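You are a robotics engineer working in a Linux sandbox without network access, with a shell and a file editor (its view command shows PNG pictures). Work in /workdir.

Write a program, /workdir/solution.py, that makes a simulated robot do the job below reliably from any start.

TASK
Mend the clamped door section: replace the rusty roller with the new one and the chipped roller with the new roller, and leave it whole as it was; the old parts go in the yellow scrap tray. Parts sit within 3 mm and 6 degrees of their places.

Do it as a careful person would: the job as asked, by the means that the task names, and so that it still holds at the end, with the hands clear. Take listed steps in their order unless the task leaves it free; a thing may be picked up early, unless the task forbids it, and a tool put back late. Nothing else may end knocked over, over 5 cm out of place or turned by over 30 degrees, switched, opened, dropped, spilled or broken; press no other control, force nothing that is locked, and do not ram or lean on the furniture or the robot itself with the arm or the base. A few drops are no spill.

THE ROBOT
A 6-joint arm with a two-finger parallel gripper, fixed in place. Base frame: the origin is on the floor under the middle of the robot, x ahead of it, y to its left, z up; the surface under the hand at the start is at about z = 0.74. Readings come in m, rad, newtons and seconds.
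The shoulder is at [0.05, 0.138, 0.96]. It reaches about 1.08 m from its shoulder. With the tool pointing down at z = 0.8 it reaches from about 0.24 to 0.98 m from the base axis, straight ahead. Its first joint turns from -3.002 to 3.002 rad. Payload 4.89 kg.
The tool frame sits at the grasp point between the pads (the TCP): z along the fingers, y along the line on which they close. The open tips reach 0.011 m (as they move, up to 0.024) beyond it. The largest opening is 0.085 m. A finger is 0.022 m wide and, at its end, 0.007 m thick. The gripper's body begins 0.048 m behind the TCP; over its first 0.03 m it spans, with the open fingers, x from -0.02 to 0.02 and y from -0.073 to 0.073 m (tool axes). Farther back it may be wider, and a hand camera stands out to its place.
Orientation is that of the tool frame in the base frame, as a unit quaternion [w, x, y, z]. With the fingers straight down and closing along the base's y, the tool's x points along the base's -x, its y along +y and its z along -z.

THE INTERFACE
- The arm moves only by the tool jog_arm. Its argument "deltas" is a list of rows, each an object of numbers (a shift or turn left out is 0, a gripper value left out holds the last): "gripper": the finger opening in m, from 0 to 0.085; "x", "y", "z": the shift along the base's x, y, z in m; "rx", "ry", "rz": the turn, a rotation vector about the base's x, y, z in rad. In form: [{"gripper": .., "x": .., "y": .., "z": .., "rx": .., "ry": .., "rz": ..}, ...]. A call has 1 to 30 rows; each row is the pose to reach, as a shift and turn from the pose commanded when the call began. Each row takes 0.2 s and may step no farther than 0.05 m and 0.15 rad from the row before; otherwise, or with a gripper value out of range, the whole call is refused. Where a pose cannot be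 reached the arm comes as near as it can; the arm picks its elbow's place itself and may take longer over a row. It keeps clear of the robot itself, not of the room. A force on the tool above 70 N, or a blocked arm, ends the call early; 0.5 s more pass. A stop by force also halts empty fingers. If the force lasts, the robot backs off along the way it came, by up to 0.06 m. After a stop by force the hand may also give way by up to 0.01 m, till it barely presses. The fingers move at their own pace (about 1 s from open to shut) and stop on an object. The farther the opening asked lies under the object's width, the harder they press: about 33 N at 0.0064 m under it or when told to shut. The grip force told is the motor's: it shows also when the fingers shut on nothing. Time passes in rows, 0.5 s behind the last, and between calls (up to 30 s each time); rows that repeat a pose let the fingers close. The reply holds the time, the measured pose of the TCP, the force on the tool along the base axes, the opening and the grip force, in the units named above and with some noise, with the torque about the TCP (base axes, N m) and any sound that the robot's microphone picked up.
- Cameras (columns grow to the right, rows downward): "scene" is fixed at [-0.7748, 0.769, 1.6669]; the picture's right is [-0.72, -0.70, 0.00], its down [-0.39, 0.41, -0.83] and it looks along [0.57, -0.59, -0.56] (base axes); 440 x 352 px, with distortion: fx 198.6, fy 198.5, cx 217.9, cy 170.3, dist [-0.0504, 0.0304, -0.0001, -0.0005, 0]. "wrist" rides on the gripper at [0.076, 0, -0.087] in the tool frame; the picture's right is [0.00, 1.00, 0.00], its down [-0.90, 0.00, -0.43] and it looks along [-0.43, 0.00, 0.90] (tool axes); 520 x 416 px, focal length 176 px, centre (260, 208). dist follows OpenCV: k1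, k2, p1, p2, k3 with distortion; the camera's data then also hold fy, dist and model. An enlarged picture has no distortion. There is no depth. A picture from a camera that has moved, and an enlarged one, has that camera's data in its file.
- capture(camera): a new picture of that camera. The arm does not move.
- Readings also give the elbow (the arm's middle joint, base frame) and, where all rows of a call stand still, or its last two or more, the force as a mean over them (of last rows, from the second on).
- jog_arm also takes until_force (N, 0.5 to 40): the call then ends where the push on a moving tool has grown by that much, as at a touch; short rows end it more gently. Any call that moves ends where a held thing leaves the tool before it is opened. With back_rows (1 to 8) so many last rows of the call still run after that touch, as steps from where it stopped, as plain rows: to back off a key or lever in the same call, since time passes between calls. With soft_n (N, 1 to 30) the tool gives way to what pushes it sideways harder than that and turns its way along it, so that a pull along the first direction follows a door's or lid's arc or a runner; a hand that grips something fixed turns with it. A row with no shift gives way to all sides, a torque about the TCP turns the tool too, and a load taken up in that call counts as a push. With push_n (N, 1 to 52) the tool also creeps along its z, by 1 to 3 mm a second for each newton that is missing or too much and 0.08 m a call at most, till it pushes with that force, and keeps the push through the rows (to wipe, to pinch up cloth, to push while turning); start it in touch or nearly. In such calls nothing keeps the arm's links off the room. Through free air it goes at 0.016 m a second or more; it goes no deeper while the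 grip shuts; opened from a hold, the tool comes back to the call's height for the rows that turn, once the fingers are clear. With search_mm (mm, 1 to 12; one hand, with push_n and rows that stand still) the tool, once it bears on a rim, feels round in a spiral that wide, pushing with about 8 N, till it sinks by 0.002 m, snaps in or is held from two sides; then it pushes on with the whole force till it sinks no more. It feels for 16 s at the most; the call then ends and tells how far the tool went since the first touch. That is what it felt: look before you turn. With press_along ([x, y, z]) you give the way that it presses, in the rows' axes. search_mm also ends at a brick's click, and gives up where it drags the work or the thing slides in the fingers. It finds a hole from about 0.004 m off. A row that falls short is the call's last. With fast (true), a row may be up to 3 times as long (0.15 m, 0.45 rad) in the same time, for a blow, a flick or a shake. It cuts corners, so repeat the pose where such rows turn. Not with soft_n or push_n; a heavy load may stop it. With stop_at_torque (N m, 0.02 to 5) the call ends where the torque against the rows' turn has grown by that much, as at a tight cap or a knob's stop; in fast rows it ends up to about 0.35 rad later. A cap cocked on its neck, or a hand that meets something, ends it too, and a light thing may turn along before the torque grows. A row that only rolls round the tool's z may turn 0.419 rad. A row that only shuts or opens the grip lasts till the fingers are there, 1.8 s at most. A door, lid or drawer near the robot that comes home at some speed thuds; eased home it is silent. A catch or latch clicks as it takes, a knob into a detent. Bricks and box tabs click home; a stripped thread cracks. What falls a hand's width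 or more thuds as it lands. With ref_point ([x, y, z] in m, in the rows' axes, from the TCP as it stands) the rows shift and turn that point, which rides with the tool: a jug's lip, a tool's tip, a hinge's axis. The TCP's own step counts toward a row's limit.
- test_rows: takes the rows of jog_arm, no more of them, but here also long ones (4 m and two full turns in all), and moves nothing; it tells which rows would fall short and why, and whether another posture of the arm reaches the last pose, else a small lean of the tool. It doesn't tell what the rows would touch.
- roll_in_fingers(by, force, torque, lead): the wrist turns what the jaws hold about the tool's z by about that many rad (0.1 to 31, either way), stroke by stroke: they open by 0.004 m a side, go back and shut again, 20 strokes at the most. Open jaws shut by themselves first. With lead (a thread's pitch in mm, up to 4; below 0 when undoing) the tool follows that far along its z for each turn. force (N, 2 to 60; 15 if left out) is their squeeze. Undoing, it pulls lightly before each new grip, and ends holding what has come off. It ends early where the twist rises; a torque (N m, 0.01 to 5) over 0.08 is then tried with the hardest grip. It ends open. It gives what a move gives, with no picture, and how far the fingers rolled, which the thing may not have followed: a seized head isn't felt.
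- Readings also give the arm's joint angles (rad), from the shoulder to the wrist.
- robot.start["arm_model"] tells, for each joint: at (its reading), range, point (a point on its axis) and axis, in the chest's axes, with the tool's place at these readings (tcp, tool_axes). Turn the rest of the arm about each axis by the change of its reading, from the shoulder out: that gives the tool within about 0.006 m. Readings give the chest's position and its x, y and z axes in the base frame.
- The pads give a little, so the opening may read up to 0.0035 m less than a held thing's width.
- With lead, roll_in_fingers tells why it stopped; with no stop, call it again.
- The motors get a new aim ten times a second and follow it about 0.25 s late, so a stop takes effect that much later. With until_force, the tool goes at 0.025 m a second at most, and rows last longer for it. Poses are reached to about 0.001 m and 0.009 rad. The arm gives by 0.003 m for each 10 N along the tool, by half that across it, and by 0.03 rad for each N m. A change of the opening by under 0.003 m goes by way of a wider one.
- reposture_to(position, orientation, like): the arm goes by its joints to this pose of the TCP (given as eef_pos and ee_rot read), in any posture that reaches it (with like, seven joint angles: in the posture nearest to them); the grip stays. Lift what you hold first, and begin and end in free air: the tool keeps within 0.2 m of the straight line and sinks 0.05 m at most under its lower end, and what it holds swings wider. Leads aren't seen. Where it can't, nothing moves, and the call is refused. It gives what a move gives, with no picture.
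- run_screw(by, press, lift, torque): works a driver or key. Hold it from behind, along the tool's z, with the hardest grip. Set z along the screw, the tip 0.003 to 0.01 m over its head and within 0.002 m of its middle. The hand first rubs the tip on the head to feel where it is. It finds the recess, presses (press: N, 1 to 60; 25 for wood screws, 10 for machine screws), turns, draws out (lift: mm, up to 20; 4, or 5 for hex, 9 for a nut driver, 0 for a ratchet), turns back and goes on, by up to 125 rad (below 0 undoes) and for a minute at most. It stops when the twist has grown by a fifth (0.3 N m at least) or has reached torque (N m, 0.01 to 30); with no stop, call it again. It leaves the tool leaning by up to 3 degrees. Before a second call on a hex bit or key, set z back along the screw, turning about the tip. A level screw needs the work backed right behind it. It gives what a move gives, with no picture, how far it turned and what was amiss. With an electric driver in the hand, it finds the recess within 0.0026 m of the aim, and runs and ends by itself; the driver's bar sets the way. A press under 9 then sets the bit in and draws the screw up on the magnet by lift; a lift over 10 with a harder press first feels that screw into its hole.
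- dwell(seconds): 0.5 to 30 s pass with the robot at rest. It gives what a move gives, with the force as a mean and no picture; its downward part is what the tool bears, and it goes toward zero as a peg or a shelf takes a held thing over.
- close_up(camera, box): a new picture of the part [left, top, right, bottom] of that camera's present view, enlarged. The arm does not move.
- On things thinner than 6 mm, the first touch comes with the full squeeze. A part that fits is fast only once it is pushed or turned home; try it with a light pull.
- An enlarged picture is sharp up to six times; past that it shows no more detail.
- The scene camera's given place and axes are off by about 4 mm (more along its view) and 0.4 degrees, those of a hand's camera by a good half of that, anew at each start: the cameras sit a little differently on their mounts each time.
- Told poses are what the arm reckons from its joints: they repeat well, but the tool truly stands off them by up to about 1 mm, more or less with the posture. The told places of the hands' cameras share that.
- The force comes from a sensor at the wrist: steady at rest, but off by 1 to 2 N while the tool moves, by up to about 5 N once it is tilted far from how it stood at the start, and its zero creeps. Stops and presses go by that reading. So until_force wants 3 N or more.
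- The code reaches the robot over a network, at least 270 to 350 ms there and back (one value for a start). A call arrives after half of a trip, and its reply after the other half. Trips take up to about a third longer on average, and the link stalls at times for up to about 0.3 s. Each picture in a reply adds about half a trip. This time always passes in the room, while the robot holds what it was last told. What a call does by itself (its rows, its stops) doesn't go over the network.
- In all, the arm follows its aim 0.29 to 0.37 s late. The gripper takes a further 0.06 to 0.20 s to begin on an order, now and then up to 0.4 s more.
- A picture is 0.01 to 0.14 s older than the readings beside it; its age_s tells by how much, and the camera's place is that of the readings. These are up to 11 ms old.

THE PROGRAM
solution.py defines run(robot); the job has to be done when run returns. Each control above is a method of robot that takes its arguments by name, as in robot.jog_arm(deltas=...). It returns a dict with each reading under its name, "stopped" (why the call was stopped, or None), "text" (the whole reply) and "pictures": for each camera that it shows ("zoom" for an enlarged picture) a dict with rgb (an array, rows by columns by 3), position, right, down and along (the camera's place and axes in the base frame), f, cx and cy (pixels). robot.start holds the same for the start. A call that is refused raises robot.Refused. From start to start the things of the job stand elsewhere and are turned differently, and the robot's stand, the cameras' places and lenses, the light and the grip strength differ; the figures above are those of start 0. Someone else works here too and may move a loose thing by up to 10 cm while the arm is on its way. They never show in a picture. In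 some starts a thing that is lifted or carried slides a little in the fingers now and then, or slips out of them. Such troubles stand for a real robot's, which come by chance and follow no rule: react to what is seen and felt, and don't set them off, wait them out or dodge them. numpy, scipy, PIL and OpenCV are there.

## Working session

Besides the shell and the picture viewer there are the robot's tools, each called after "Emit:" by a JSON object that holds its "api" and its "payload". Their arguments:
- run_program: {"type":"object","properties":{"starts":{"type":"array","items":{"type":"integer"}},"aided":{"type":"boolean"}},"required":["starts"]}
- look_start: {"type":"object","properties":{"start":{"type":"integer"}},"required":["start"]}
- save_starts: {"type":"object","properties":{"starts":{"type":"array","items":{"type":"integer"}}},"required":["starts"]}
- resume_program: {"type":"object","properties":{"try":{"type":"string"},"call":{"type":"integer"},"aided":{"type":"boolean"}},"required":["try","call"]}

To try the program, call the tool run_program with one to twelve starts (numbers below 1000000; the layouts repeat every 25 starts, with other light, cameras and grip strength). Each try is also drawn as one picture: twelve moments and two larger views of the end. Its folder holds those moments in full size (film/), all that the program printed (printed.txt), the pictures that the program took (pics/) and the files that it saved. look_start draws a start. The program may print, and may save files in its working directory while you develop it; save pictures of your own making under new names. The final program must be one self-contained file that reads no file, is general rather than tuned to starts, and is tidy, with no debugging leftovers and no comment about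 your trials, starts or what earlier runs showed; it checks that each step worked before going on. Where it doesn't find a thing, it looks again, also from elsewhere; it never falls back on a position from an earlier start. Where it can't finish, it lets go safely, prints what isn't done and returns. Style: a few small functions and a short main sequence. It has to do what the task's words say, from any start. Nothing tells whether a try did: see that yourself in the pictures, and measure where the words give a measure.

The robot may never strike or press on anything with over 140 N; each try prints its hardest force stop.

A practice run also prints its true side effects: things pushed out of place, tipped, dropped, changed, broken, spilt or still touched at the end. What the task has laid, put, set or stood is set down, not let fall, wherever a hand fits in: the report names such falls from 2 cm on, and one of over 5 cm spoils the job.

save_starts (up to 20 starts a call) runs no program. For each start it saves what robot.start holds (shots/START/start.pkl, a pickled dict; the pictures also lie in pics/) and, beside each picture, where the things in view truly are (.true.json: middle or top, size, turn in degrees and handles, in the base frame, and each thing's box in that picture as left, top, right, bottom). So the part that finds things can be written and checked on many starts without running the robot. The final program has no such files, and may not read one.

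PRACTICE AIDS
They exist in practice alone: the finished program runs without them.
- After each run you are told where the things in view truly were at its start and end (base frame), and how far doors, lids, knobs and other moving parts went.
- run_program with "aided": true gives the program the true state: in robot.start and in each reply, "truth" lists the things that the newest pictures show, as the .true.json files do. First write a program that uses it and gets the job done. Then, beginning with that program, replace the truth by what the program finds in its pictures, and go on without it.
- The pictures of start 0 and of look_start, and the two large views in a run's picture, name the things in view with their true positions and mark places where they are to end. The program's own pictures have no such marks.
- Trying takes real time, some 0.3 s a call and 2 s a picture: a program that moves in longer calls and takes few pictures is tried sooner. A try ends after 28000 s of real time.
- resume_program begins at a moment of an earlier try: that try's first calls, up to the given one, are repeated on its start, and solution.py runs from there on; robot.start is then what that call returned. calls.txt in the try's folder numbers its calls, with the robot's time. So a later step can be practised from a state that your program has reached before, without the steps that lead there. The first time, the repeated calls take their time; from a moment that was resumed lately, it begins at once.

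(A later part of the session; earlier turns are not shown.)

View /workdir/v/m.png

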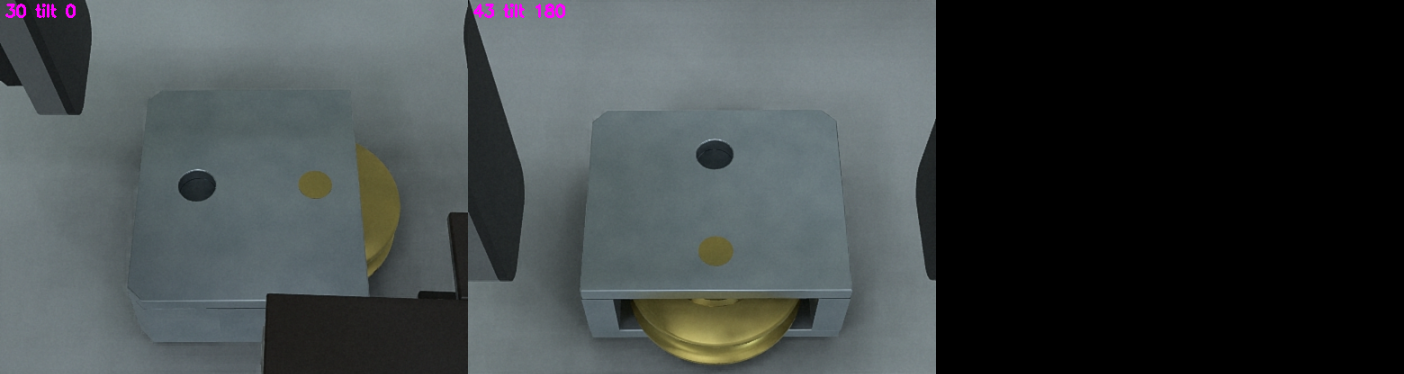

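```bash
cd /workdir; wc -l base.py vis.py job.py; cat base.py
```

```text
  228 base.py
  110 vis.py
  844 job.py
 1182 total
"""Mends the clamped door section: both worn rollers out, two new ones in."""
from dataclasses import dataclass, replace
from functools import partial
from itertools import product
from types import SimpleNamespace

import cv2
import numpy as np
from scipy import ndimage
from scipy.optimize import least_squares
from scipy.spatial.transform import Rotation

inv = np.linalg.inv


class Miss(Exception):
    """A step did not work out."""


# ---------------------------------------------------------------- geometry

def frame(x=0.0, y=0.0, z=0.0, yaw=0.0, pitch=0.0, roll=0.0):
    """A pose as a 4 x 4 matrix."""
    T = np.eye(4)
    T[:3, :3] = Rotation.from_euler("ZYX", [yaw, pitch, roll]).as_matrix()
    T[:3, 3] = x, y, z
    return T


def nudge(step):
    """A pose from a shift and a rotation vector."""
    T = frame(*step[:3])
    T[:3, :3] = Rotation.from_rotvec(step[3:6]).as_matrix()
    return T


def carry(T, points):
    return np.asarray(points, float) @ T[:3, :3].T + T[:3, 3]


def rotvec(T):
    return Rotation.from_matrix(T[:3, :3]).as_rotvec()


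def heading(T):
    return np.arctan2(T[1, 0], T[0, 0])


def apart(A, B):
    return np.linalg.norm(A[:3, 3] - B[:3, 3])


def level(T, z, yaw=None):
    """The level pose at height z over T."""
    return frame(T[0, 3], T[1, 3], z, heading(T) if yaw is None else yaw)


def close_to(T, places, reach):
    """Whether a pose is within reach of one of the places, as seen from above."""
    return any(apart(level(T, place[2, 3]), place) < reach for place in places)


def camera_pose(picture):
    T = frame(*picture["position"])
    T[:3, :3] = np.transpose([picture["right"], picture["down"], picture["along"]])
    return T


def line(a, b, z=0.0, gap=0.003):
    """Points along an edge, each as place and tangent."""
    a, b = np.array([*a, z]), np.array([*b, z])
    length = np.linalg.norm(b - a)
    count = max(2, round(length / gap))
    return np.array([[a + (b - a) * (k + 0.5) / count, (b - a) / length] for k in range(count)])


def box(width, depth, z=0.0, gap=0.003, corner=0.002):
    x, y, c = width / 2, depth / 2, corner
    return np.vstack([line((c - x, s * y), (x - c, s * y), z, gap) for s in (-1, 1)]
                     + [line((s * x, c - y), (s * x, y - c), z, gap) for s in (-1, 1)])


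def ring(x, y, radius, z=0.0, count=24):
    turns = np.linspace(0, 2 * np.pi, count, endpoint=False)
    return np.array([[(x + radius * np.cos(t), y + radius * np.sin(t), z), (-np.sin(t), np.cos(t), 0)] for t in turns])


def cloud(x, y, z, gap=0.004):
    """Points that fill a box given by its three ranges."""
    return np.array(list(product(*(np.linspace(a, b, int(abs(b - a) / gap) + 2) for a, b in (x, y, z)))))


# Fingers down and closing along a thing's x, the camera on its -y side.
DOWN = frame(yaw=np.pi / 2, pitch=np.pi)
DOWNWARD = np.array([0.0, 0.0, -1.0])
BENCH = 0.74
# How much wider than a part the fingers open round it.
PLAY = 0.014


# ---------------------------------------------------------------- arm

class Arm:
    """The robot's controls in terms of poses. `load` is the part in the fingers, `hold` its pose in the tool frame."""

    def __init__(self, robot):
        self.robot, self.load, self.hold, self.snapped, self.losses = robot, None, None, False, []
        self.read(robot.start)
        self.aim = self.pose
        joint = np.array(robot.start["arm_model"]["point"]) + robot.start["chest position"]
        axis = np.array(robot.start["arm_model"]["axis"][1])
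        flat = joint - np.outer((joint - joint[0]) @ axis, axis)
        self.root, self.offset = joint[0], (joint[5] - joint[0]) @ axis
        self.span = np.linalg.norm(flat[3] - flat[1]) + np.linalg.norm(flat[4] - flat[3])
        self.wrist = np.linalg.norm((joint[6] - joint[5]) @ np.cross(axis, self.pose[:3, 2]))
        self.hand = (self.pose[:3, 3] - joint[5]) @ self.pose[:3, 2]
        self.lens = robot.start["pictures"]["wrist"]
        self.mount = inv(self.pose) @ camera_pose(self.lens)
        self.correction = np.eye(4)

    def read(self, reply):
        """Takes in a reply, keeps track of the load and notices its loss; tells what stopped the call."""
        self.pose = frame(*reply["eef_pos"])
        self.pose[:3, :3] = Rotation.from_quat(np.roll(reply["ee_rot"], -1)).as_matrix()
        self.width = reply["gripper_width"]
        self.snapped |= "snap" in reply.get("text", "")
        if self.load:
            self.load.pose = self.pose @ self.hold
            if self.width < 0.002 or "left the tool" in reply["text"]:
                part, self.load, self.aim = self.load, None, self.pose
                part.upset = True
                self.losses.append(part.pose)
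                raise Miss(f"the {part.name} slipped out of the fingers")
        return reply.get("stopped")

    def posture(self, T):
        """How far the arm is stretched (1 is straight) and the last joint's angle at a tool pose."""
        w = T[:3, 3] - self.hand * T[:3, 2] - self.root
        swing = np.arctan2(w[1], w[0]) - np.arcsin(min(1, self.offset / np.hypot(w[0], w[1])))
        axis = np.array([-np.sin(swing), np.cos(swing), 0])
        out = np.cross(T[:3, 2], axis)
        out /= np.linalg.norm(out)
        stretch = np.linalg.norm(w - self.offset * axis - self.wrist * out) / self.span
        return stretch, np.arctan2(out @ T[:3, 1], -out @ T[:3, 0])

    def reaches(self, *poses):
        return all(0.2 < stretch < 0.988 and abs(roll) < 2.98 for stretch, roll in map(self.posture, poses))

    def move(self, goal, step=0.04, gripper=None, **options):
        """Goes straight to a pose, rolling the hand the way round that the last joint allows; tells what stopped it."""
        start = self.aim
        roll = self.posture(goal)[1] - self.posture(start)[1]
        shift = goal[:3, 3] - start[:3, 3]
        swing = rotvec(goal @ frame(yaw=-roll) @ inv(start))
        count = int(max(np.linalg.norm(shift) / step, (abs(roll) + np.linalg.norm(swing)) / 0.13)) + 1
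        path = [nudge([0, 0, 0, *swing * s]) @ start @ frame(yaw=roll * s) for s in np.arange(1, count + 1) / count]
        for k, T in enumerate(path):
            T[:3, 3] = start[:3, 3] + shift * (k + 1) / count
        path.append(path[-1])
        for leg in (path[k:k + 22] for k in range(0, len(path), 22)):
            deltas = (np.r_[(T - self.aim)[:3, 3], rotvec(T @ inv(self.aim))].tolist() for T in leg)
            rows = [dict(zip(("x", "y", "z", "rx", "ry", "rz"), delta)) for delta in deltas]
            if gripper is not None:
                rows[0]["gripper"] = gripper
            stopped = self.read(self.robot.jog_arm(deltas=rows, **options))
            self.aim = leg[-1]
            if stopped or apart(self.aim, self.pose) > 0.01:
                self.aim = self.pose
                return stopped or "the arm fell short"
        # Rows count from the commanded pose, which is not told: the readings pull its estimate along.
        if apart(self.aim, self.pose) < 0.002:
            lag = inv(self.aim) @ self.pose
            self.aim = self.aim @ nudge(0.35 * np.r_[lag[:3, 3], rotvec(lag)])

    def go(self, goal, gripper=None):
        stopped = self.move(goal, 0.02 if self.load else 0.04, gripper)
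        if stopped:
            raise Miss(stopped)

    def feel(self, goal, force, step=0.002):
        """Creeps toward a pose; tells whether something stopped the hand."""
        return self.move(goal, step, until_force=force)

    def grip(self, opening):
        self.read(self.robot.jog_arm(deltas=[{"gripper": opening}, {}, {}]))

    def release(self):
        self.load = None
        self.grip(min(0.085, self.width + PLAY))

    def push_in(self, seat, along, force, slack):
        """Pushes the load along a way into its seat, spiralling on the rim if need be; tells whether it got there."""
        def seated():
            return (seat - self.load.pose)[:3, 3] @ along < slack

        self.snapped = False
        self.feel(frame(*0.008 * along) @ seat @ inv(self.hold), force)
        if not seated():
            self.read(self.robot.jog_arm(deltas=[{}] * 3, push_n=max(8, force), search_mm=5, press_along=along.tolist()))
            self.aim = self.pose
        return seated()

    def rise(self, z):
        """Goes up to at least that height, drawing in as far as its reach asks for."""
        if self.pose[2, 3] < z - 0.002:
            x, y, _ = self.root - self.aim[:3, 3]
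            goals = (frame(share * x, share * y, z - self.aim[2, 3]) @ self.aim for share in np.arange(0, 0.5, 0.01))
            self.go(next(T for T in goals if self.posture(T)[0] < 0.99))

    def hover(self, place, height):
        """Points the hand at a place from that high above it, leaning if need be; tells whether it could."""
        for lean in sorted(np.arange(-0.4, 1.0, 0.1), key=abs):
            T = place @ frame(roll=lean) @ frame(z=height / np.cos(lean)) @ DOWN
            if self.reaches(T):
                self.go(T)
                return True
        return False

    def zoom(self, place, radius):
        """An enlarged picture of what lies round a place."""
        x, y, z = carry(inv(self.pose @ self.mount), place[:3, 3])
        rows, columns = self.lens["rgb"].shape[:2]
        half = np.clip(self.lens["f"] * radius / z, rows / 12, rows / 2) * np.array([columns / rows, 1])
        middle = np.array([self.lens["cx"], self.lens["cy"]]) + self.lens["f"] * np.array([x, y]) / z
        middle = np.clip(middle, half, [columns, rows] - half)
        window = np.round([*middle - half, *middle + half]).astype(int).tolist()
        return View(self.robot.close_up(camera="wrist", box=window)["pictures"]["zoom"], self.correction)
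```

```bash
cd /workdir; cat vis.py
```

```text
# ---------------------------------------------------------------- pictures

class View:
    """A picture with the camera's pose."""

    def __init__(self, picture, correction):
        self.picture, self.rgb = picture, picture["rgb"].astype(np.float32)
        self.f, self.middle = picture["f"], np.array([picture["cx"], picture["cy"]]) - 0.5
        self.camera = camera_pose(picture) @ correction

    def pixel(self, points):
        p = carry(inv(self.camera), points)
        return self.middle + self.f * p[..., :2] / np.maximum(p[..., 2:], 1e-3)

    def sample(self, pixels):
        """The colours at these pixels; NaN outside the picture."""
        grid = pixels.astype(np.float32).reshape(-1, pixels.shape[-2], 2)
        colours = cv2.remap(self.rgb, grid, None, cv2.INTER_LINEAR, borderValue=(np.nan,) * 3)
        return colours.reshape(*pixels.shape[:-1], 3)

    def beside_hand(self, points):
        """The colours at these points; NaN from the fingertips on, where the hand may hide them."""
        pixels = self.pixel(points)
        pixels[pixels[..., 1] > self.middle[1] + 0.09 * self.f] = -9
        return self.sample(pixels)

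    def colours(self, points):
        """The colours at those of the points that are in plain view."""
        colours = self.beside_hand(points)
        return colours[~np.isnan(colours[:, 0])]

    def tint(self, pose, x, y, radius):
        """The usual colour on a circle of a thing's top face."""
        colours = self.sample(self.pixel(carry(pose, ring(x, y, radius)[:, 0])))
        colours = colours[~np.isnan(colours[:, 0])]
        return np.median(colours, 0) + 5 if len(colours) else np.full(3, np.nan)

    def plan(self, plane, radius, cell):
        """The picture down to the fingertips as seen from straight above on a plane, rows along its y."""
        ticks = np.arange(-round(radius / cell), round(radius / cell) + 1) * cell
        x, y = np.meshgrid(ticks, ticks)
        return self.beside_hand(carry(plane, np.dstack([x, y, 0 * x]))), ticks

    def search(self, outline, plane, radius, cell, turns, count=1, spacing=0.01):
        """The poses on a plane at which an outline best meets the picture's edges."""
        half = int(np.linalg.norm(outline[:, 0], axis=1).max() / cell) + 1
        image, ticks = self.plan(plane, radius + half * cell, cell)
        image, ticks = np.log(image + 20), ticks[half:]
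        gx, gy = (np.nan_to_num(cv2.Sobel(image, -1, *d) / 8) for d in ((1, 0), (0, 1)))
        field = ((gx + 1j * gy) ** 2).sum(2) / ((gx ** 2 + gy ** 2).sum(2) + 0.001)
        field = cv2.GaussianBlur(np.dstack([field.real, field.imag]).astype(np.float32), (0, 0), 0.7)
        scores = []
        for turn in turns:
            place, tangent = (carry(frame(yaw=turn), outline[:, k]) for k in (0, 1))
            across = -(tangent[:, 0] + 1j * tangent[:, 1]) ** 2 / len(outline)
            template = np.zeros((2 * half + 1, 2 * half + 1, 2), np.float32)
            column, row = (np.round(place[:, :2] / cell).astype(int) + half).T
            np.add.at(template, (row, column), np.c_[across.real, across.imag])
            scores.append(cv2.matchTemplate(field, template, cv2.TM_CCORR))
        best, which = np.max(scores, 0), np.argmax(scores, 0)
        rows, columns = np.nonzero(best == ndimage.maximum_filter(best, int(spacing / cell)))
        order = np.argsort(-best[rows, columns])[:count]
        return [plane @ frame(ticks[c], ticks[r], 0, turns[which[r, c]]) for r, c in zip(rows[order], columns[order])]

    def edges(self, outline, pose, reach):
        """For each point of an outline: the nearest clear edge across it, the way across, how clear it is,
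        and whether the picture shows it."""
        points = carry(pose, outline[:, 0])
        at = self.pixel(points)
        along = self.pixel(carry(pose, outline[:, 0] + 1e-4 * outline[:, 1])) - at
        along /= np.linalg.norm(along, axis=1, keepdims=True)
        across = along[:, ::-1] * (1, -1)
        reach = max(1.5, reach * self.f / np.linalg.norm(points - self.camera[:3, 3], axis=1).min())
        steps = np.arange(-int(2 * reach) - 6, int(2 * reach) + 7) / 2
        lines = at[:, None] + steps[:, None] * across[:, None]
        profile = np.log(np.mean([self.sample(lines + k * along[:, None]) for k in (-1, 0, 1)], 0) + 20)
        slope = np.nan_to_num(np.linalg.norm(ndimage.gaussian_filter1d(profile, 1.6, 1, 1), axis=2)) * 2
        peak = (slope >= np.roll(slope, 1, 1)) & (slope > np.roll(slope, -1, 1)) & (abs(steps) <= reach)
        merit = peak * slope / (slope + 0.03) * np.exp(-(steps / reach) ** 2)
        k = np.clip(merit.argmax(1), 1, len(steps) - 2)
        a, b, c = (slope[np.arange(len(k)), k + d] for d in (-1, 0, 1))
        offset = steps[k] + np.clip((a - c) / (a - 2 * b + c - 1e-9), -1, 1) / 4
        clear = (merit.max(1) > 0) * b ** 2 / (b ** 2 + 0.015 ** 2)
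        return at + offset[:, None] * across, across, clear, ~np.isnan(profile).any((1, 2))


def fit(views, outline, pose, reach=0.004, free=(0, 1, 5)):
    """Draws an outline onto the edges in the views; gives its pose and the share of it that was found."""
    def moved(x):
        step = np.zeros(6)
        step[list(free)] = x
        return pose @ nudge(step)

    def misses(x):
        points = carry(moved(x), outline[:, 0])
        return ((np.vstack([view.pixel(points) for view in views]) - at) * across).sum(1)

    for reach in np.geomspace(reach, 0.0008, 4):
        at, across, clear, shown = map(np.concatenate, zip(*(view.edges(outline, pose, reach) for view in views)))
        x = least_squares(lambda x: np.r_[misses(x) * clear, 20 * x], np.zeros(len(free)), loss="cauchy",
                          f_scale=reach * 600, x_scale=1e-3).x
        share = np.sum(clear * shown * (abs(misses(x)) < 1.5)) / max(shown.sum(), 0.4 * len(outline))
        pose = moved(x)
    return pose, share


def best_fit(view, outline, guesses, *options):
    return max((fit([view], outline, guess, *options) for guess in guesses), key=lambda found: found[1])
```

```bash
cd /workdir; cat job.py
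```

```text
# ---------------------------------------------------------------- the parts
# A thing's pose is that of the middle of its top face. The door's x runs along it, its y into the pockets.

def spot(view, part, near, radius):
    """The pose of the nearest such part that a picture shows round a place, or None."""
    found = [best_fit(view, part.outline, [guess @ frame(y=k * part.cell) for k in (0, -2, 2)], 2 * part.cell, part.free)
             for guess in view.search(part.outline, near, radius, part.cell, part.turns, 6, part.spacing)]
    return min((pose for pose, share in found if share > part.share and part.test(view, pose)),
               key=lambda T: apart(T, near), default=None)


@dataclass(eq=False)
class Part:
    """A thing's shape and width in the fingers, how it is known in a picture, and where it was last seen or held.

    `home` is where it is first sought, in the door's frame; `upset` says that it may have moved since."""
    name: str
    size: tuple
    width: float = 0.0
    boxes: list = None
    outline: np.ndarray = None
    cell: float = 0.003
    spacing: float = 0.05
    turns: object = None
    share: float = 0.55
    test: object = lambda view, pose: True
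    spot: object = spot
    free: tuple = (0, 1, 5)
    home: tuple = (0, 0)
    pose: np.ndarray = None
    view: View = None
    upset: bool = False

    @property
    def body(self):
        x, y, z = self.size
        return self.boxes or [[(-x / 2, x / 2), (-y / 2, y / 2), (-z, 0)]]

    @property
    def points(self):
        return np.vstack([cloud(*solid) for solid in self.body])


def yellow(colours, depth=1.5):
    red, green, blue = np.moveaxis(colours, -1, 0)
    return (green > depth * blue) & (red > 0.85 * green) & (red < 1.6 * green)


def shaft_edges(view, pose):
    """How clearly two edges that mirror each other run from a rivet's head toward its -x."""
    x, y = np.meshgrid(np.arange(-0.027, -0.0095, 0.001), np.linspace(-0.005, 0.005, 21))
    shade = np.log(view.sample(view.pixel(carry(pose, np.dstack([x, y, 0 * x - 0.003])))) + 20).mean(2)
    slope = np.nan_to_num(np.median(np.gradient(shade, axis=0), 1))
    return -slope @ slope[::-1]


def brass_heads(view, near, radius):
    """The patches of a rivet head's size and hue that are a far deeper yellow than all round them."""
    plan, ticks = view.plan(near, radius + 0.015, 0.001)
    light = np.median(view.rgb, (0, 1))
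    plan /= light
    for depth in (1.25, 1.5, 1.75, 2.0):
        mask = ndimage.binary_closing(yellow(plan, depth) & (plan[..., 0] > 0.35), iterations=2).astype(np.uint8)
        _, labels, stats, middles = cv2.connectedComponentsWithStats(mask)
        for label, (_, _, *sides, area) in enumerate(stats):
            if 60 < area < 215 and 9 < min(sides) and max(sides) < 22:
                red, green, blue = np.nanmedian(plan[labels == label], 0)
                glaring = red * light[0] > 240
                if (glaring or 1.14 < red / green < 1.37) and red > 0.5 and green > 1.2 * depth * blue:
                    yield near @ frame(*ticks[0] + 0.001 * middles[label])


def spot_rivet(view, part, near, radius):
    """The nearest rivet head, turned the way that its shaft shows best."""
    poses = (max((head @ frame(yaw=turn) for turn in part.turns), key=partial(shaft_edges, view))
             for head in sorted(brass_heads(view, near, radius), key=partial(apart, near)))
    return next((pose for pose in poses if part.test(view, pose)), None)


def is_new_roller(view, pose):
    """Bare metal, with a dark rivet hole and a brass axle."""
    face, hole, axle = view.tint(pose, 0, 0, 0.02), view.tint(pose, 0, 0.0105, 0.0028), view.tint(pose, 0, -0.0135, 0.0015)
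    warmth = (axle[0] / axle[2]) / (face[0] / face[2])
    return face.max() < 1.4 * face.min() and hole.sum() < 0.62 * face.sum() and 1.5 < warmth < 3


def is_worn_roller(view, pose, rusty):
    face, hole = view.tint(pose, 0, 0, 0.02), view.tint(pose, 0, 0.0105, 0.0028)
    return hole.sum() < 0.8 * face.sum() and (face[0] > 1.4 * face[2]) == rusty and not is_new_roller(view, pose)


def is_tray(view, pose):
    """Yellow inside the rim and none round it."""
    rings = box(0.112, 0.152, -0.012)[:, 0], box(0.17, 0.21, -0.015)[:, 0]
    inside, outside = (yellow(view.colours(carry(pose, points[points[:, 1] < 0.04]))) for points in rings)
    return inside.sum() > 0.8 * len(inside) and outside.sum() < 0.2 * len(outside)


def is_block(view, pose):
    """Wood with two dark holes."""
    face = view.tint(pose, 0, 0, 0.012)
    return face[0] > 1.2 * face[2] and all(view.tint(pose, x, 0, 0.0025).sum() < 0.7 * face.sum() for x in HOLES)


def is_strip(view, pose):
    """An even grey band that is seen to stop at both ends, or at one if its outline is very clear."""
    before, left, middle, right, after = (view.tint(pose, x, 0, 0.005).mean() for x in (-0.215, -0.14, 0, 0.14, 0.215))
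    even = middle > 0.5 * np.median(view.rgb) and all(abs(np.log([left / middle, right / middle])) < 0.3)
    ends = np.sum(abs(np.log([left / before, right / after])) > 0.15)
    return even and (ends == 2 or ends == 1 and fit([view], STRIP.outline, pose, 0.001)[1] > 0.8)


def shows_grooves(view, pose):
    groove, land = (view.colours(carry(pose, list(product(np.arange(-0.18, 0.18, 0.002), np.add(GROOVES, y), [0])))).sum(1)
                    for y in (0, 0.003))
    return len(groove) > 20 and np.percentile(groove, 80) < 0.9 * np.median(land)


HOLES = (-0.022, 0.022)
GROOVES = (-0.006, 0, 0.006)
HALF_ROUND = np.radians(range(-90, 90, 2))

NEW = Part("new roller", (0.052, 0.045, 0.019), 0.052, cell=0.0015, turns=np.radians(range(0, 360, 6)), test=is_new_roller,
           boxes=[[(-0.026, 0.026), (-0.0225, 0.0225), (-0.019, 0)], [(-0.012, 0.012), (-0.033, -0.0225), (-0.015, -0.004)]],
           outline=np.vstack([box(0.052, 0.045, corner=0.003),
                              ring(0, 0.0105, 0.0039, count=30), ring(0, -0.0135, 0.0035, count=16)]), home=(-0.25, 0.1))
RUSTY = replace(NEW, name="rusty roller", share=0.78, test=partial(is_worn_roller, rusty=True))
CHIPPED = replace(RUSTY, name="chipped roller", test=partial(is_worn_roller, rusty=False))

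RIVET = Part("rivet", (0.014, 0.014, 0.037), 0.014, turns=[0], spot=spot_rivet)
RIVET_HEAD = replace(RIVET, name="rivet's head", size=(0.014, 0.014, 0.011))
# A lying rivet's pose is that of the middle of its head, with the shaft toward -x.
LYING_RIVET = replace(
    RIVET, name="fallen rivet", size=(0.064, 0.014, 0.0078), turns=np.radians(range(0, 360, 3)),
    boxes=[[(-0.0055, 0.0055), (-0.007, 0.007), (-0.0078, 0.006)], [(-0.031, -0.0055), (-0.003, 0.003), (-0.007, -0.001)]],
    test=lambda view, pose: shaft_edges(view, pose) > 0.0026)

TRAY = Part("scrap tray", (0.124, 0.164, 0.03), spacing=0.12, turns=HALF_ROUND, test=is_tray, home=(0.3, 0),
            boxes=[[(x - 0.003, x + 0.003), (-0.083, 0.083), (-0.03, 0)] for x in (-0.06, 0.06)]
            + [[(-0.063, 0.063), (y - 0.003, y + 0.003), (-0.03, 0)] for y in (-0.08, 0.08)],
            outline=box(0.124, 0.164, gap=0.005, corner=0.008))
BLOCK = Part("rivet block", (0.09, 0.044, 0.03), cell=0.0015, spacing=0.09, turns=HALF_ROUND[::2], test=is_block,
             outline=np.vstack([box(0.09, 0.044, gap=0.005, corner=0.004)] + [ring(x, 0, 0.004) for x in HOLES]),
             home=(-0.3, -0.05))

STRIP = Part("cover strip", (0.38, 0.024, 0.014), 0.024, turns=np.radians(range(-90, 90)), test=is_strip,
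             outline=np.vstack([box(0.38, 0.024, gap=0.004, corner=0.004)]
                               + [line((x, -0.008), (x, 0.008), gap=0.0008) for x in (-0.19, 0.19)]))
GROOVED_STRIP = replace(STRIP, test=shows_grooves, outline=np.vstack([STRIP.outline] + [
    line((-0.184, y + side), (0.184, y + side), gap=0.008) for y in GROOVES for side in (-0.0007, 0.0007)]))

DOOR = Part("door section", (0.46, 0.06, 0.052), spacing=0.46, turns=np.radians(range(-20, 21)), free=(0, 1, 2, 5),
            outline=np.vstack([line((-0.23, -0.021), (0.23, -0.021), gap=0.006)] + [edge for s in (-1, 1) for edge in (
                line((s * 0.23, -0.021), (s * 0.23, 0.024), gap=0.002), line((s * 0.204, 0.024), (s * 0.23, 0.024)),
                line((s * 0.204, 0.024), (s * 0.204, 0.038), gap=0.002), line((s * 0.12, 0.038), (s * 0.204, 0.038)),
                line((s * 0.067, 0.027), (s * 0.067, 0.07), 0.005), line((s * 0.093, 0.027), (s * 0.093, 0.07), 0.005))]))
DOOR_TOP = BENCH + DOOR.size[2]
# The height at which the hand and what it holds pass over the door.
CLEAR = DOOR_TOP + 0.06
# How far before the door things are carried along it.
LANE = -0.13
# The door with its clamps and their feet, as boxes.
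DOOR_SOLIDS = ([[(-0.23, 0.23), (-0.021, 0.024), (-0.03, 0)], [(-0.204, 0.204), (-0.021, 0.038), (-0.03, 0)]]
               + [[(x - 0.013, x + 0.013), (0.027, 0.072), (-0.03, 0.013)] for x in (-0.08, 0.08)]
               + [[(x - 0.04, x + 0.04), (-0.018, 0.08), (-0.052, -0.03)] for x in (-0.08, 0.08)])
# The grain of the plans that tell where there is room.
CELL = 0.003
# The tool's pose on a part.
STRIP_GRIP = frame(z=0.012, yaw=np.pi / 2) @ DOWN
RIVET_GRIP = frame(z=0.0155) @ DOWN
WHEEL_GRIP = frame(0, -0.0235, 0.0045) @ DOWN


def fingertip(opening):
    """How far the fingers reach beyond the tool point."""
    return np.interp(opening, [0, 0.03, 0.052, 0.064, 0.085], [0.0244, 0.024, 0.0213, 0.019, 0.0115])


def fingers(opening):
    """Points of the fingers and their linkage in the tool frame."""
    y = opening / 2
    return np.vstack([cloud((-0.011, 0.011), (s * y, s * (y + 0.012)), (-0.024, fingertip(opening))) for s in (-1, 1)]
                     + [cloud((-0.015, 0.015), (-y - 0.033, y + 0.033), (-0.09, -0.024), 0.01)])


def hand(opening):
    """Points of the fingers, what they close on, the hand's body and its camera."""
    return np.vstack([fingers(opening), cloud((-0.011, 0.011), (-opening / 2, opening / 2), [fingertip(opening)] * 2),
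                      cloud((-0.054, 0.04), (-0.04, 0.04), (-0.2, -0.08), 0.02),
                      cloud((0.04, 0.098), (-0.015, 0.015), (-0.115, -0.08), 0.015)])


# ---------------------------------------------------------------- finding things

def look(arm, part, place, radius=0.22):
    """Follows up a part seen round a place till it has a picture from right above it; tells whether it got one."""
    for _ in range(3):
        if not arm.hover(place, BENCH + 0.3 - place[2, 3]):
            break
        view = arm.zoom(place, max(0.2, 0.55 * part.size[0]))
        pose = part.spot(view, part, place, radius)
        if pose is None:
            break
        if apart(pose, place) < 0.03:
            part.pose, part.view = pose, view
            return True
        place = level(pose, place[2, 3], heading(place))
    return False


def along_door(site, pose):
    return (inv(site.door) @ pose)[0, 3]


def solids(site, but=None):
    """What is known to stand on the bench, as (pose, box) pairs."""
    things = [part for part in site.things if part.pose is not None and not part.upset and part is not but]
    return [(site.door, solid) for solid in DOOR_SOLIDS] + [(part.pose, solid) for part in things for solid in part.body]


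def ground(site, part):
    """The height of what lies under a part's middle."""
    tops = [BENCH]
    for pose, (xs, ys, zs) in solids(site, part):
        x, y, _ = carry(inv(pose), part.pose[:3, 3])
        if min(x - xs[0], xs[1] - x, y - ys[0], ys[1] - y) > 0.004:
            tops.append(pose[2, 3] + zs[1])
    return max(tops)


def locate(arm, site, *guises):
    """Looks for a part where it was last, on the door, then all over the bench; gives the guise in which it is found."""
    sought = guises[0]
    last = site.door @ frame(*sought.home) if sought.pose is None else sought.pose
    x = np.clip(along_door(site, last), -0.15, 0.15)
    places = [(level(last, BENCH), 0.12 if sought.upset else 0.22), (site.door @ frame(x), 0.22)]
    if sought.upset and site.block.pose is not None:
        places.append((site.block.pose, 0.05))
    for grid in (product((-0.33, 0, 0.33), (0.12, -0.18)), product((-0.5, -0.17, 0.17, 0.5), (0.2, -0.05))):
        grid = [level(site.door @ frame(*xy), BENCH) for xy in grid]
        places += [(place, 0.22) for place in sorted(grid, key=partial(apart, last))]
    arm.rise(CLEAR + 0.04)
    for (place, radius), part in product(places, guises):
        for _ in range(2):
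            if not look(arm, part, level(place, place[2, 3] + part.size[2], heading(site.door)), radius):
                break
            if abs(ground(site, part) - place[2, 3]) < 0.002:
                return part
            place, radius = level(part.pose, ground(site, part)), 0.03
    sought.pose, sought.upset = last, True
    raise Miss(f"no {sought.name} was found")


def find_door(arm):
    """Sweeps the bench for the door section; gives its rough pose."""
    door, whole = replace(DOOR), np.vstack([DOOR.outline, STRIP.outline + [(0, 0, STRIP.size[2]), (0, 0, 0)]])
    x, y, _ = arm.pose[:3, 3] - arm.root
    arm.rise(BENCH + 0.3)
    for bearing in sorted((-1.0, -0.5, 0, 0.5, 1.0), key=lambda bearing: abs(bearing - np.arctan2(y, x))):
        front = frame(*arm.root[:2], 0, bearing - np.pi / 2)
        arm.move(front @ frame(0, 0.5, BENCH + 0.41, roll=0.35) @ DOWN, gripper=0.085)
        plane = front @ frame(0, 0.65, DOOR_TOP)
        if look(arm, door, arm.zoom(plane, 1).search(whole, plane, 0.45, 0.005, HALF_ROUND)[0]):
            return level(door.pose, DOOR_TOP)
    raise Miss("the door section was not found")


def calibrate(arm, block):
    """Finds how the camera sits on its mount from three views of the rivet block; gives the block's pose."""
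    holes = [(x, 0, 0) for x in HOLES]
    pictures, seen = [], []
    for turn, height in ((0, 0.1), (1.5, 0.1), (-1.5, 0.06)):
        arm.hover(block @ frame(yaw=turn), height)
        view = arm.zoom(block, 0.05)
        pose = view.search(BLOCK.outline, block, 0.03, 0.001, np.radians([-4, 0, 4]))[0]
        pose, _ = fit([view], BLOCK.outline, pose, 0.003, (0, 1, 2, 5))
        pictures.append(view.picture)
        seen.append(view.pixel(carry(pose, holes)))

    def misses(x):
        points = carry(block @ frame(x[6], x[7], 0, x[8]), holes)
        pixels = [View(picture, nudge(x)).pixel(points) for picture in pictures]
        return np.r_[np.ravel(pixels) - np.ravel(seen), x[:3] / 0.005, x[3:6] / 0.008]

    result = least_squares(misses, np.zeros(9), x_scale=1e-3)
    if abs(result.fun).max() > 4:
        raise Miss("the views of the rivet block disagree")
    arm.correction = nudge(result.x)
    return block @ frame(*result.x[6:8], 0, result.x[8])


def spot_end(view, part, guess, x):
    """Where the point at x along the strip or the door is in a close picture."""
    outline = part.outline - [(x, 0, 0), (0, 0, 0)]
    outline = outline[abs(outline[:, 0, 0]) < 0.06]
    pose, _ = best_fit(view, outline, view.search(outline, guess @ frame(x), 0.016, 0.0004, [0], 8, 0.003), 0.0012)
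< truncated lines 299-494 >
...e load out of its seat, and lets go of it if it is stuck."""
    if arm.feel(goal, 35, step):
        name = arm.load.name
        arm.release()
        raise Miss(f"the {name} is stuck")


def set_down(arm, pose):
    """Lowers the load to a pose till it bears on something, and lets go."""
    goal = pose @ inv(arm.hold)
    travel(arm, frame(z=0.025) @ goal)
    if not arm.feel(frame(z=-0.012) @ goal, 3, 0.0015):
        raise Miss(f"the {arm.load.name} found nothing to rest on")
    arm.release()
    arm.go(arm.aim @ frame(z=-0.02))
    arm.rise(CLEAR)


def grip_strip(arm, site, doubt=0.0):
    take(arm, site.strip, STRIP_GRIP, opening=doubt and STRIP.width + PLAY + 2 * doubt)


def hemmed_in(site):
    """Whether the strip lies so close before the door that no finger fits in between."""
    return -0.08 < (inv(site.door) @ site.strip.pose)[1, 3] < -0.022


def relocate_strip(arm, site):
    """Looks for the strip; from close before the door it is drawn away under the shut fingers."""
    locate(arm, site, site.strip)
    if hemmed_in(site):
        x, y, _ = (inv(site.door) @ site.strip.pose)[:3, 3]
        tool = level(site.door @ frame(x, min(y, -0.038)), BENCH + fingertip(0)) @ DOWN
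        travel(arm, frame(z=0.04) @ tool, gripper=0)
        arm.feel(frame(z=0.005) @ tool, 4)
        arm.move(frame(*(-0.1 - y) * site.door[:3, 1]) @ arm.aim, 0.004, push_n=6)
        locate(arm, site, site.strip)


def lay_strip_flat(arm, site):
    """Brings a fallen strip to its parking place, and tips it over if it is on its side."""
    grip_strip(arm, site, 0.007)
    on_side = arm.width < 0.019
    set_down(arm, site.parking)
    if on_side:
        upright = replace(site.strip, pose=site.parking @ frame(z=0.01))
        take(arm, upright, frame(z=0.004) @ STRIP_GRIP, opening=0.034)
        set_down(arm, site.parking @ frame(z=0.008, roll=-0.8))
    site.strip.pose = site.parking


def flip_strip(arm, site):
    """Hangs the strip from one end, lays it on its other face as it pivots between the pads, and swaps its ends back."""
    def by_end(x, z, lean):
        return frame(x, 0, z, pitch=lean) @ frame(z=0.012) @ STRIP_GRIP

    take(arm, site.strip, by_end(-0.165, -0.005, -0.7), opening=0.044)
    arm.rise(BENCH + 0.42)
    for lean in np.linspace(-0.7, 1.05, 8):
        arm.go(site.parking @ by_end(-0.185, 0.39, lean))
    for slope in np.linspace(0.2, 1.5, 11):
        x, z = 0.36 * np.sin(slope) + 0.04 * slope - 0.25, 0.36 * np.cos(slope) - 0.014
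        arm.go(site.parking @ by_end(x, z, min(1.05, 2 * np.cos(slope))))
    arm.feel(frame(z=-0.03) @ arm.aim, 5)
    arm.release()
    site.strip.pose = site.parking
    grip_strip(arm, site, 0.007)
    set_down(arm, site.parking @ frame(yaw=np.pi))
    site.strip.pose = site.parking


def find_strip(arm, site):
    """Measures the loose strip; one that is not in its place with the grooves up is sought and put right."""
    for remedy in (relocate_strip, lay_strip_flat, flip_strip, None):
        try:
            if hemmed_in(site):
                raise Miss("the cover strip lies too close to the door")
            guess = level(site.strip.pose, ground(site, site.strip) + STRIP.size[2])
            site.strip.pose, _ = measure(arm, GROOVED_STRIP, guess)
            return
        except Miss:
            if remedy is None:
                raise
            remedy(arm, site)


def take_strip(arm, site):
    if apart(site.strip.pose, site.strip_seat) > 0.002:
        find_strip(arm, site)
    grip_strip(arm, site)
    pull(arm, frame(z=0.02) @ arm.aim, 0.003)


def way_out(arm, clearance, part, grip, points):
    """The move that takes a gripped part away from what stands close by it."""
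    tool, points = part.pose @ grip, np.vstack([points, carry(inv(grip), part.points[::7])])
    ways = [(frame(far * np.cos(turn), far * np.sin(turn), 0.003) @ tool, points, 0.15 * far)
            for far in (0, 0.035) for turn in np.radians(range(0, 360, 30))]
    return roomiest(arm, clearance, ways, 0.03 * part.upset)[0] @ inv(tool)


def lay_ready(arm, site, part, guise, x, turns):
    """Takes a loose part, seen in some guise, where the fingers have room, and lays it flat on free bench."""
    clearance = elbow_room(guise.view, site, guise.pose, 0.2, guise)
    # Each attempt asks for another margin, so that a grip that has failed is not all that is tried.
    tool, points, _, opening = roomiest(arm, clearance, loose_grips(guise), (0.012, 0.004, 0.008, 0.002)[site.attempt % 4])
    if clearance(carry(tool, points)) < -0.004:
        raise Miss(f"there is no room for the fingers at the {part.name}")
    grip, tipped = inv(guise.pose) @ tool, np.eye(4)
    shift = way_out(arm, clearance, guise, grip, points)
    # A roller that looks narrow stands on edge.
    if part.width == NEW.width and opening < 0.06:
        grip, tipped, turns = frame(z=0.022) @ grip, frame(z=-0.012, roll=0.8) @ frame(z=0.019), (0,)
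    place = free_place(arm, site, guise, tipped @ grip, (x, LANE), turns) @ tipped
    arm.go(frame(z=0.1) @ guise.pose @ grip @ frame(z=-0.06), opening)
    try:
        take(arm, guise, grip, not guise.upset, opening)
        pull(arm, shift @ arm.aim, 0.003)
        pull(arm, frame(z=0.02) @ arm.aim, 0.004)
        arm.rise(CLEAR)
        ferry(arm, site, place)
        set_down(arm, place)
    finally:
        part.pose = guise.pose


def take_loose_roller(arm, site, roller, pocket):
    """Takes a roller by its wheel end; one that lies elsewhere or askew is first laid before the pocket."""
    for _ in range(5):
        stray = replace(roller, boxes=None, spot=partial(spot_stray, site, arm.losses + [roller.pose]))
        found = locate(arm, site, roller, *[stray] * roller.upset)
        off = inv(pocket) @ found.pose
        ready = not roller.upset and abs(off[0, 3]) < 0.2 and off[1, 3] < 0 and abs(heading(off)) < 0.9
        if ready and has_room(arm, site, roller, roller.pose @ WHEEL_GRIP, fingers):
            return take(arm, roller, WHEEL_GRIP, last_look=True)
        lay_ready(arm, site, roller, found, along_door(site, pocket), (0, -0.8, 0.8, -1.6, 1.6))
    raise Miss(f"the {roller.name} could not be laid ready")


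def take_standing_rivet(arm, site, rivet):
    """Takes a rivet that stands on its tip, or lays over one that stands on its head; tells whether it is held."""
    take(arm, rivet, RIVET_GRIP, opening=rivet.width + PLAY)
    if arm.width < 0.01:
        place = free_place(arm, site, rivet, RIVET_GRIP, (along_door(site, rivet.pose), LANE))
        set_down(arm, place @ frame(z=-0.034, roll=0.8) @ frame(z=0.04))
    return arm.load is not None


def take_fallen_rivet(arm, site, rivet):
    """Gets a fallen rivet upright into the fingers; a lying one is taken at a slant, on free bench if need be."""
    def lost(guise, reach):
        def test(view, pose):
            others = [end.rivet.pose for end in site.ends if end.rivet is not rivet]
            return guise.test(view, pose) and close_to(pose, places, reach) and not close_to(pose, others, 0.02)

        places = arm.losses + [rivet.pose]
        return replace(guise, pose=rivet.pose, test=test, upset=True)

    grip = frame(pitch=0.7) @ frame(-0.006, 0, 0.0188, -np.pi / 2) @ DOWN
    # A head that shows no shaft is taken for a standing rivet's, and at every other attempt for a half hidden one's.
    for shaftless in (RIVET if site.attempt % 2 else RIVET_HEAD, RIVET, RIVET, RIVET):
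        found = locate(arm, site, lost(LYING_RIVET, 0.3), lost(shaftless, 0.15))
        rivet.pose, rivet.upset, tool = found.pose, True, found.pose @ grip
        if found.name == RIVET.name:
            if take_standing_rivet(arm, site, rivet):
                return
        elif found.name == LYING_RIVET.name and has_room(arm, site, found, tool, hand):
            take(arm, found, grip)
            arm.load, arm.hold = rivet, arm.hold @ frame(0.0055, 0, 0.0009, pitch=np.radians(81)) @ frame(yaw=-np.pi / 2)
            return arm.rise(CLEAR)
        else:
            lay_ready(arm, site, rivet, found, np.clip(along_door(site, found.pose), -0.1, 0.1), (0, np.pi))
    raise Miss("the rivet could not be laid ready")


def find_rivet(arm, site, end):
    """The hole that a rivet is in; one that has fallen is stood in the block."""
    for hole in sorted((end.rivet_seat, site.stand), key=lambda hole: apart(hole, end.rivet.pose)):
        if apart(hole, end.rivet.pose) < 0.003 and not end.rivet.upset:
            return hole
        arm.rise(CLEAR + 0.04)
        if arm.hover(hole, 0.1) and yellow(arm.zoom(hole, 0.04).tint(hole, 0, 0, 0.004), 1.9):
            return hole
    take_fallen_rivet(arm, site, end.rivet)
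    let_go(arm, site)
    return site.stand


def draw_rivet(arm, rivet, hole):
    rivet.pose = hole
    take(arm, rivet, RIVET_GRIP)
    pull(arm, frame(z=0.03) @ arm.aim, 0.004)


def push_rivet(arm, site, hole, force):
    if apart(level(arm.load.pose, hole[2, 3]), hole) > 0.02:
        ferry(arm, site, hole, CLEAR + 0.015)
    travel(arm, frame(z=0.034) @ hole @ inv(arm.hold), CLEAR + 0.015)
    if not arm.push_in(hole, DOWNWARD, force, 0.013):
        raise Miss("the rivet did not go into its hole")


def let_go(arm, site):
    """Puts down safely what is still held."""
    if not arm.load:
        return
    if arm.load.name == RIVET.name:
        push_rivet(arm, site, site.stand, 5)
        arm.release()
    elif arm.load.name == STRIP.name:
        set_down(arm, site.parking)
    else:
        set_down(arm, free_place(arm, site, arm.load, inv(arm.hold), (along_door(site, arm.pose), LANE)))


# ---------------------------------------------------------------- the steps
# Each step can be begun again after a miss, with or without its part in the fingers.

def survey(arm, site):
    """Finds the door, the rivet block, a parking place for the strip and the rusty end."""
    site.door = find_door(arm)
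    site.block.pose = calibrate(arm, locate(arm, site, site.block).pose)
    site.stand = site.block.pose @ frame(HOLES[1], 0, 0.011)
    site.door, views = measure(arm, DOOR, site.door)
    site.strip.pose = site.strip_seat = site.door @ frame(z=0.014)

    def redness(pocket):
        red, green, _ = min(views, key=lambda view: apart(view.camera, pocket)).tint(pocket, 0, -0.0165, 0.004)
        return red / green

    pockets = sorted((site.door @ frame(x, -0.0105, -0.005) for x in (-0.165, 0.165)), key=redness, reverse=True)
    for end, pocket in zip(site.ends, pockets):
        end.pocket, end.rivet_seat = pocket, pocket @ frame(0, 0.0105, 0.016)
        end.worn.pose, end.rivet.pose = pocket, end.rivet_seat
    site.parking = free_place(arm, site, STRIP, STRIP_GRIP, (0, -0.26))


def park_strip(arm, site):
    if not arm.load:
        take_strip(arm, site)
    set_down(arm, site.parking)


def park_rivet(arm, site, end):
    let_go(arm, site)
    if find_rivet(arm, site, end) is end.rivet_seat:
        draw_rivet(arm, end.rivet, end.rivet_seat)
        let_go(arm, site)


def scrap_roller(arm, site, end):
    def scrapped():
        tray = locate(arm, site, site.tray)
        return covered(tray.view, tray.pose @ frame(z=-0.007), 0.05, 0.07) > 0.07 + 0.18 * site.ends.index(end)

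    # One that has fallen into the tray is taken out and set down anew, unless there is no getting hold of it.
    if site.attempt > 4 and not arm.load and scrapped():
        return
    place = tray_place(arm, site)
    if not arm.load and apart(end.worn.pose, end.pocket) < 0.025:
        take(arm, end.worn, WHEEL_GRIP)
        pull(arm, end.pocket @ frame(y=-0.045) @ inv(arm.hold), 0.003)
    elif not arm.load:
        take_loose_roller(arm, site, end.worn, end.pocket)
        arm.rise(CLEAR)
    ferry(arm, site, place)
    travel(arm, frame(z=0.08) @ place @ inv(arm.hold))
    if not is_tray(arm.zoom(site.tray.pose, 0.2), site.tray.pose):
        raise Miss("the scrap tray has moved")
    set_down(arm, place)
    end.worn.upset = True
    if not scrapped():
        raise Miss(f"the {end.worn.name} is not in the tray")


def insert_roller(arm, site, end):
    let_go(arm, site)
    take_loose_roller(arm, site, end.new, end.pocket)
    gripped = seen_hold(arm)
    seat = end.pocket @ frame(z=0.0008)
    mouth = seat @ frame(y=-0.04) @ inv(arm.hold)
    travel(arm, mouth, mouth[2, 3] + 0.004)
    if apart(seen_hold(arm), gripped) > 0.001:
        raise Miss("the new roller has slid in the fingers")
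    if not arm.push_in(seat, seat[:3, 1], 6, 0.003):
        arm.go(mouth)
        raise Miss("the new roller did not go into its pocket")
    arm.release()


def refit_rivet(arm, site, end):
    let_go(arm, site)
    draw_rivet(arm, end.rivet, find_rivet(arm, site, end))
    push_rivet(arm, site, end.rivet_seat, 20)
    if not arm.snapped:
        raise Miss("the rivet did not snap home")
    arm.release()


def refit_strip(arm, site):
    let_go(arm, site)
    take_strip(arm, site)
    for turn in (0, 0.007, -0.007):
        seat = site.strip_seat @ frame(yaw=turn)
        travel(arm, frame(z=0.02) @ seat @ inv(arm.hold))
        if arm.push_in(seat, DOWNWARD, 12, 0.005) and arm.snapped:
            break
    else:
        raise Miss("the cover strip did not snap home")
    arm.release()
    site.strip.pose, _ = measure(arm, GROOVED_STRIP, site.strip_seat)
    if apart(site.strip.pose, site.strip_seat) > 0.002:
        raise Miss("the cover strip sits askew")


def withdraw(arm, site):
    let_go(arm, site)
    arm.rise(BENCH + 0.3)


def insist(arm, site, step, *arguments):
    """Tries a step till it works, a few times at most; tells whether it did."""
    for site.attempt in range(10):
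        try:
            if site.attempt:
                if not arm.load:
                    arm.release()
                arm.rise(CLEAR)
            step(arm, site, *arguments)
            return True
        except (Miss, arm.robot.Refused) as miss:
            print(f"Miss: {miss}")
    return False


def run(robot):
    arm = Arm(robot)
    ends = [SimpleNamespace(worn=replace(worn), new=replace(NEW), rivet=replace(RIVET)) for worn in (RUSTY, CHIPPED)]
    site = SimpleNamespace(ends=ends, strip=replace(STRIP), tray=replace(TRAY), block=replace(BLOCK))
    site.things = [site.strip, site.tray, site.block] + [part for end in ends for part in (end.worn, end.new, end.rivet)]
    steps = [("find the door section", survey), ("take off the cover strip", park_strip)]
    for end in ends:
        steps += [(f"draw the {end.worn.name}'s rivet", park_rivet, end),
                  (f"put the {end.worn.name} in the tray", scrap_roller, end),
                  ("slide a new roller in", insert_roller, end),
                  ("push its rivet home", refit_rivet, end)]
    steps.append(("put the cover strip back", refit_strip))
    while steps and insist(arm, site, *steps[0][1:]):
        steps.pop(0)
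    insist(arm, site, withdraw)
    print("Not done: " + "; ".join(step[0] for step in steps) if steps else "The door section is mended.")
```

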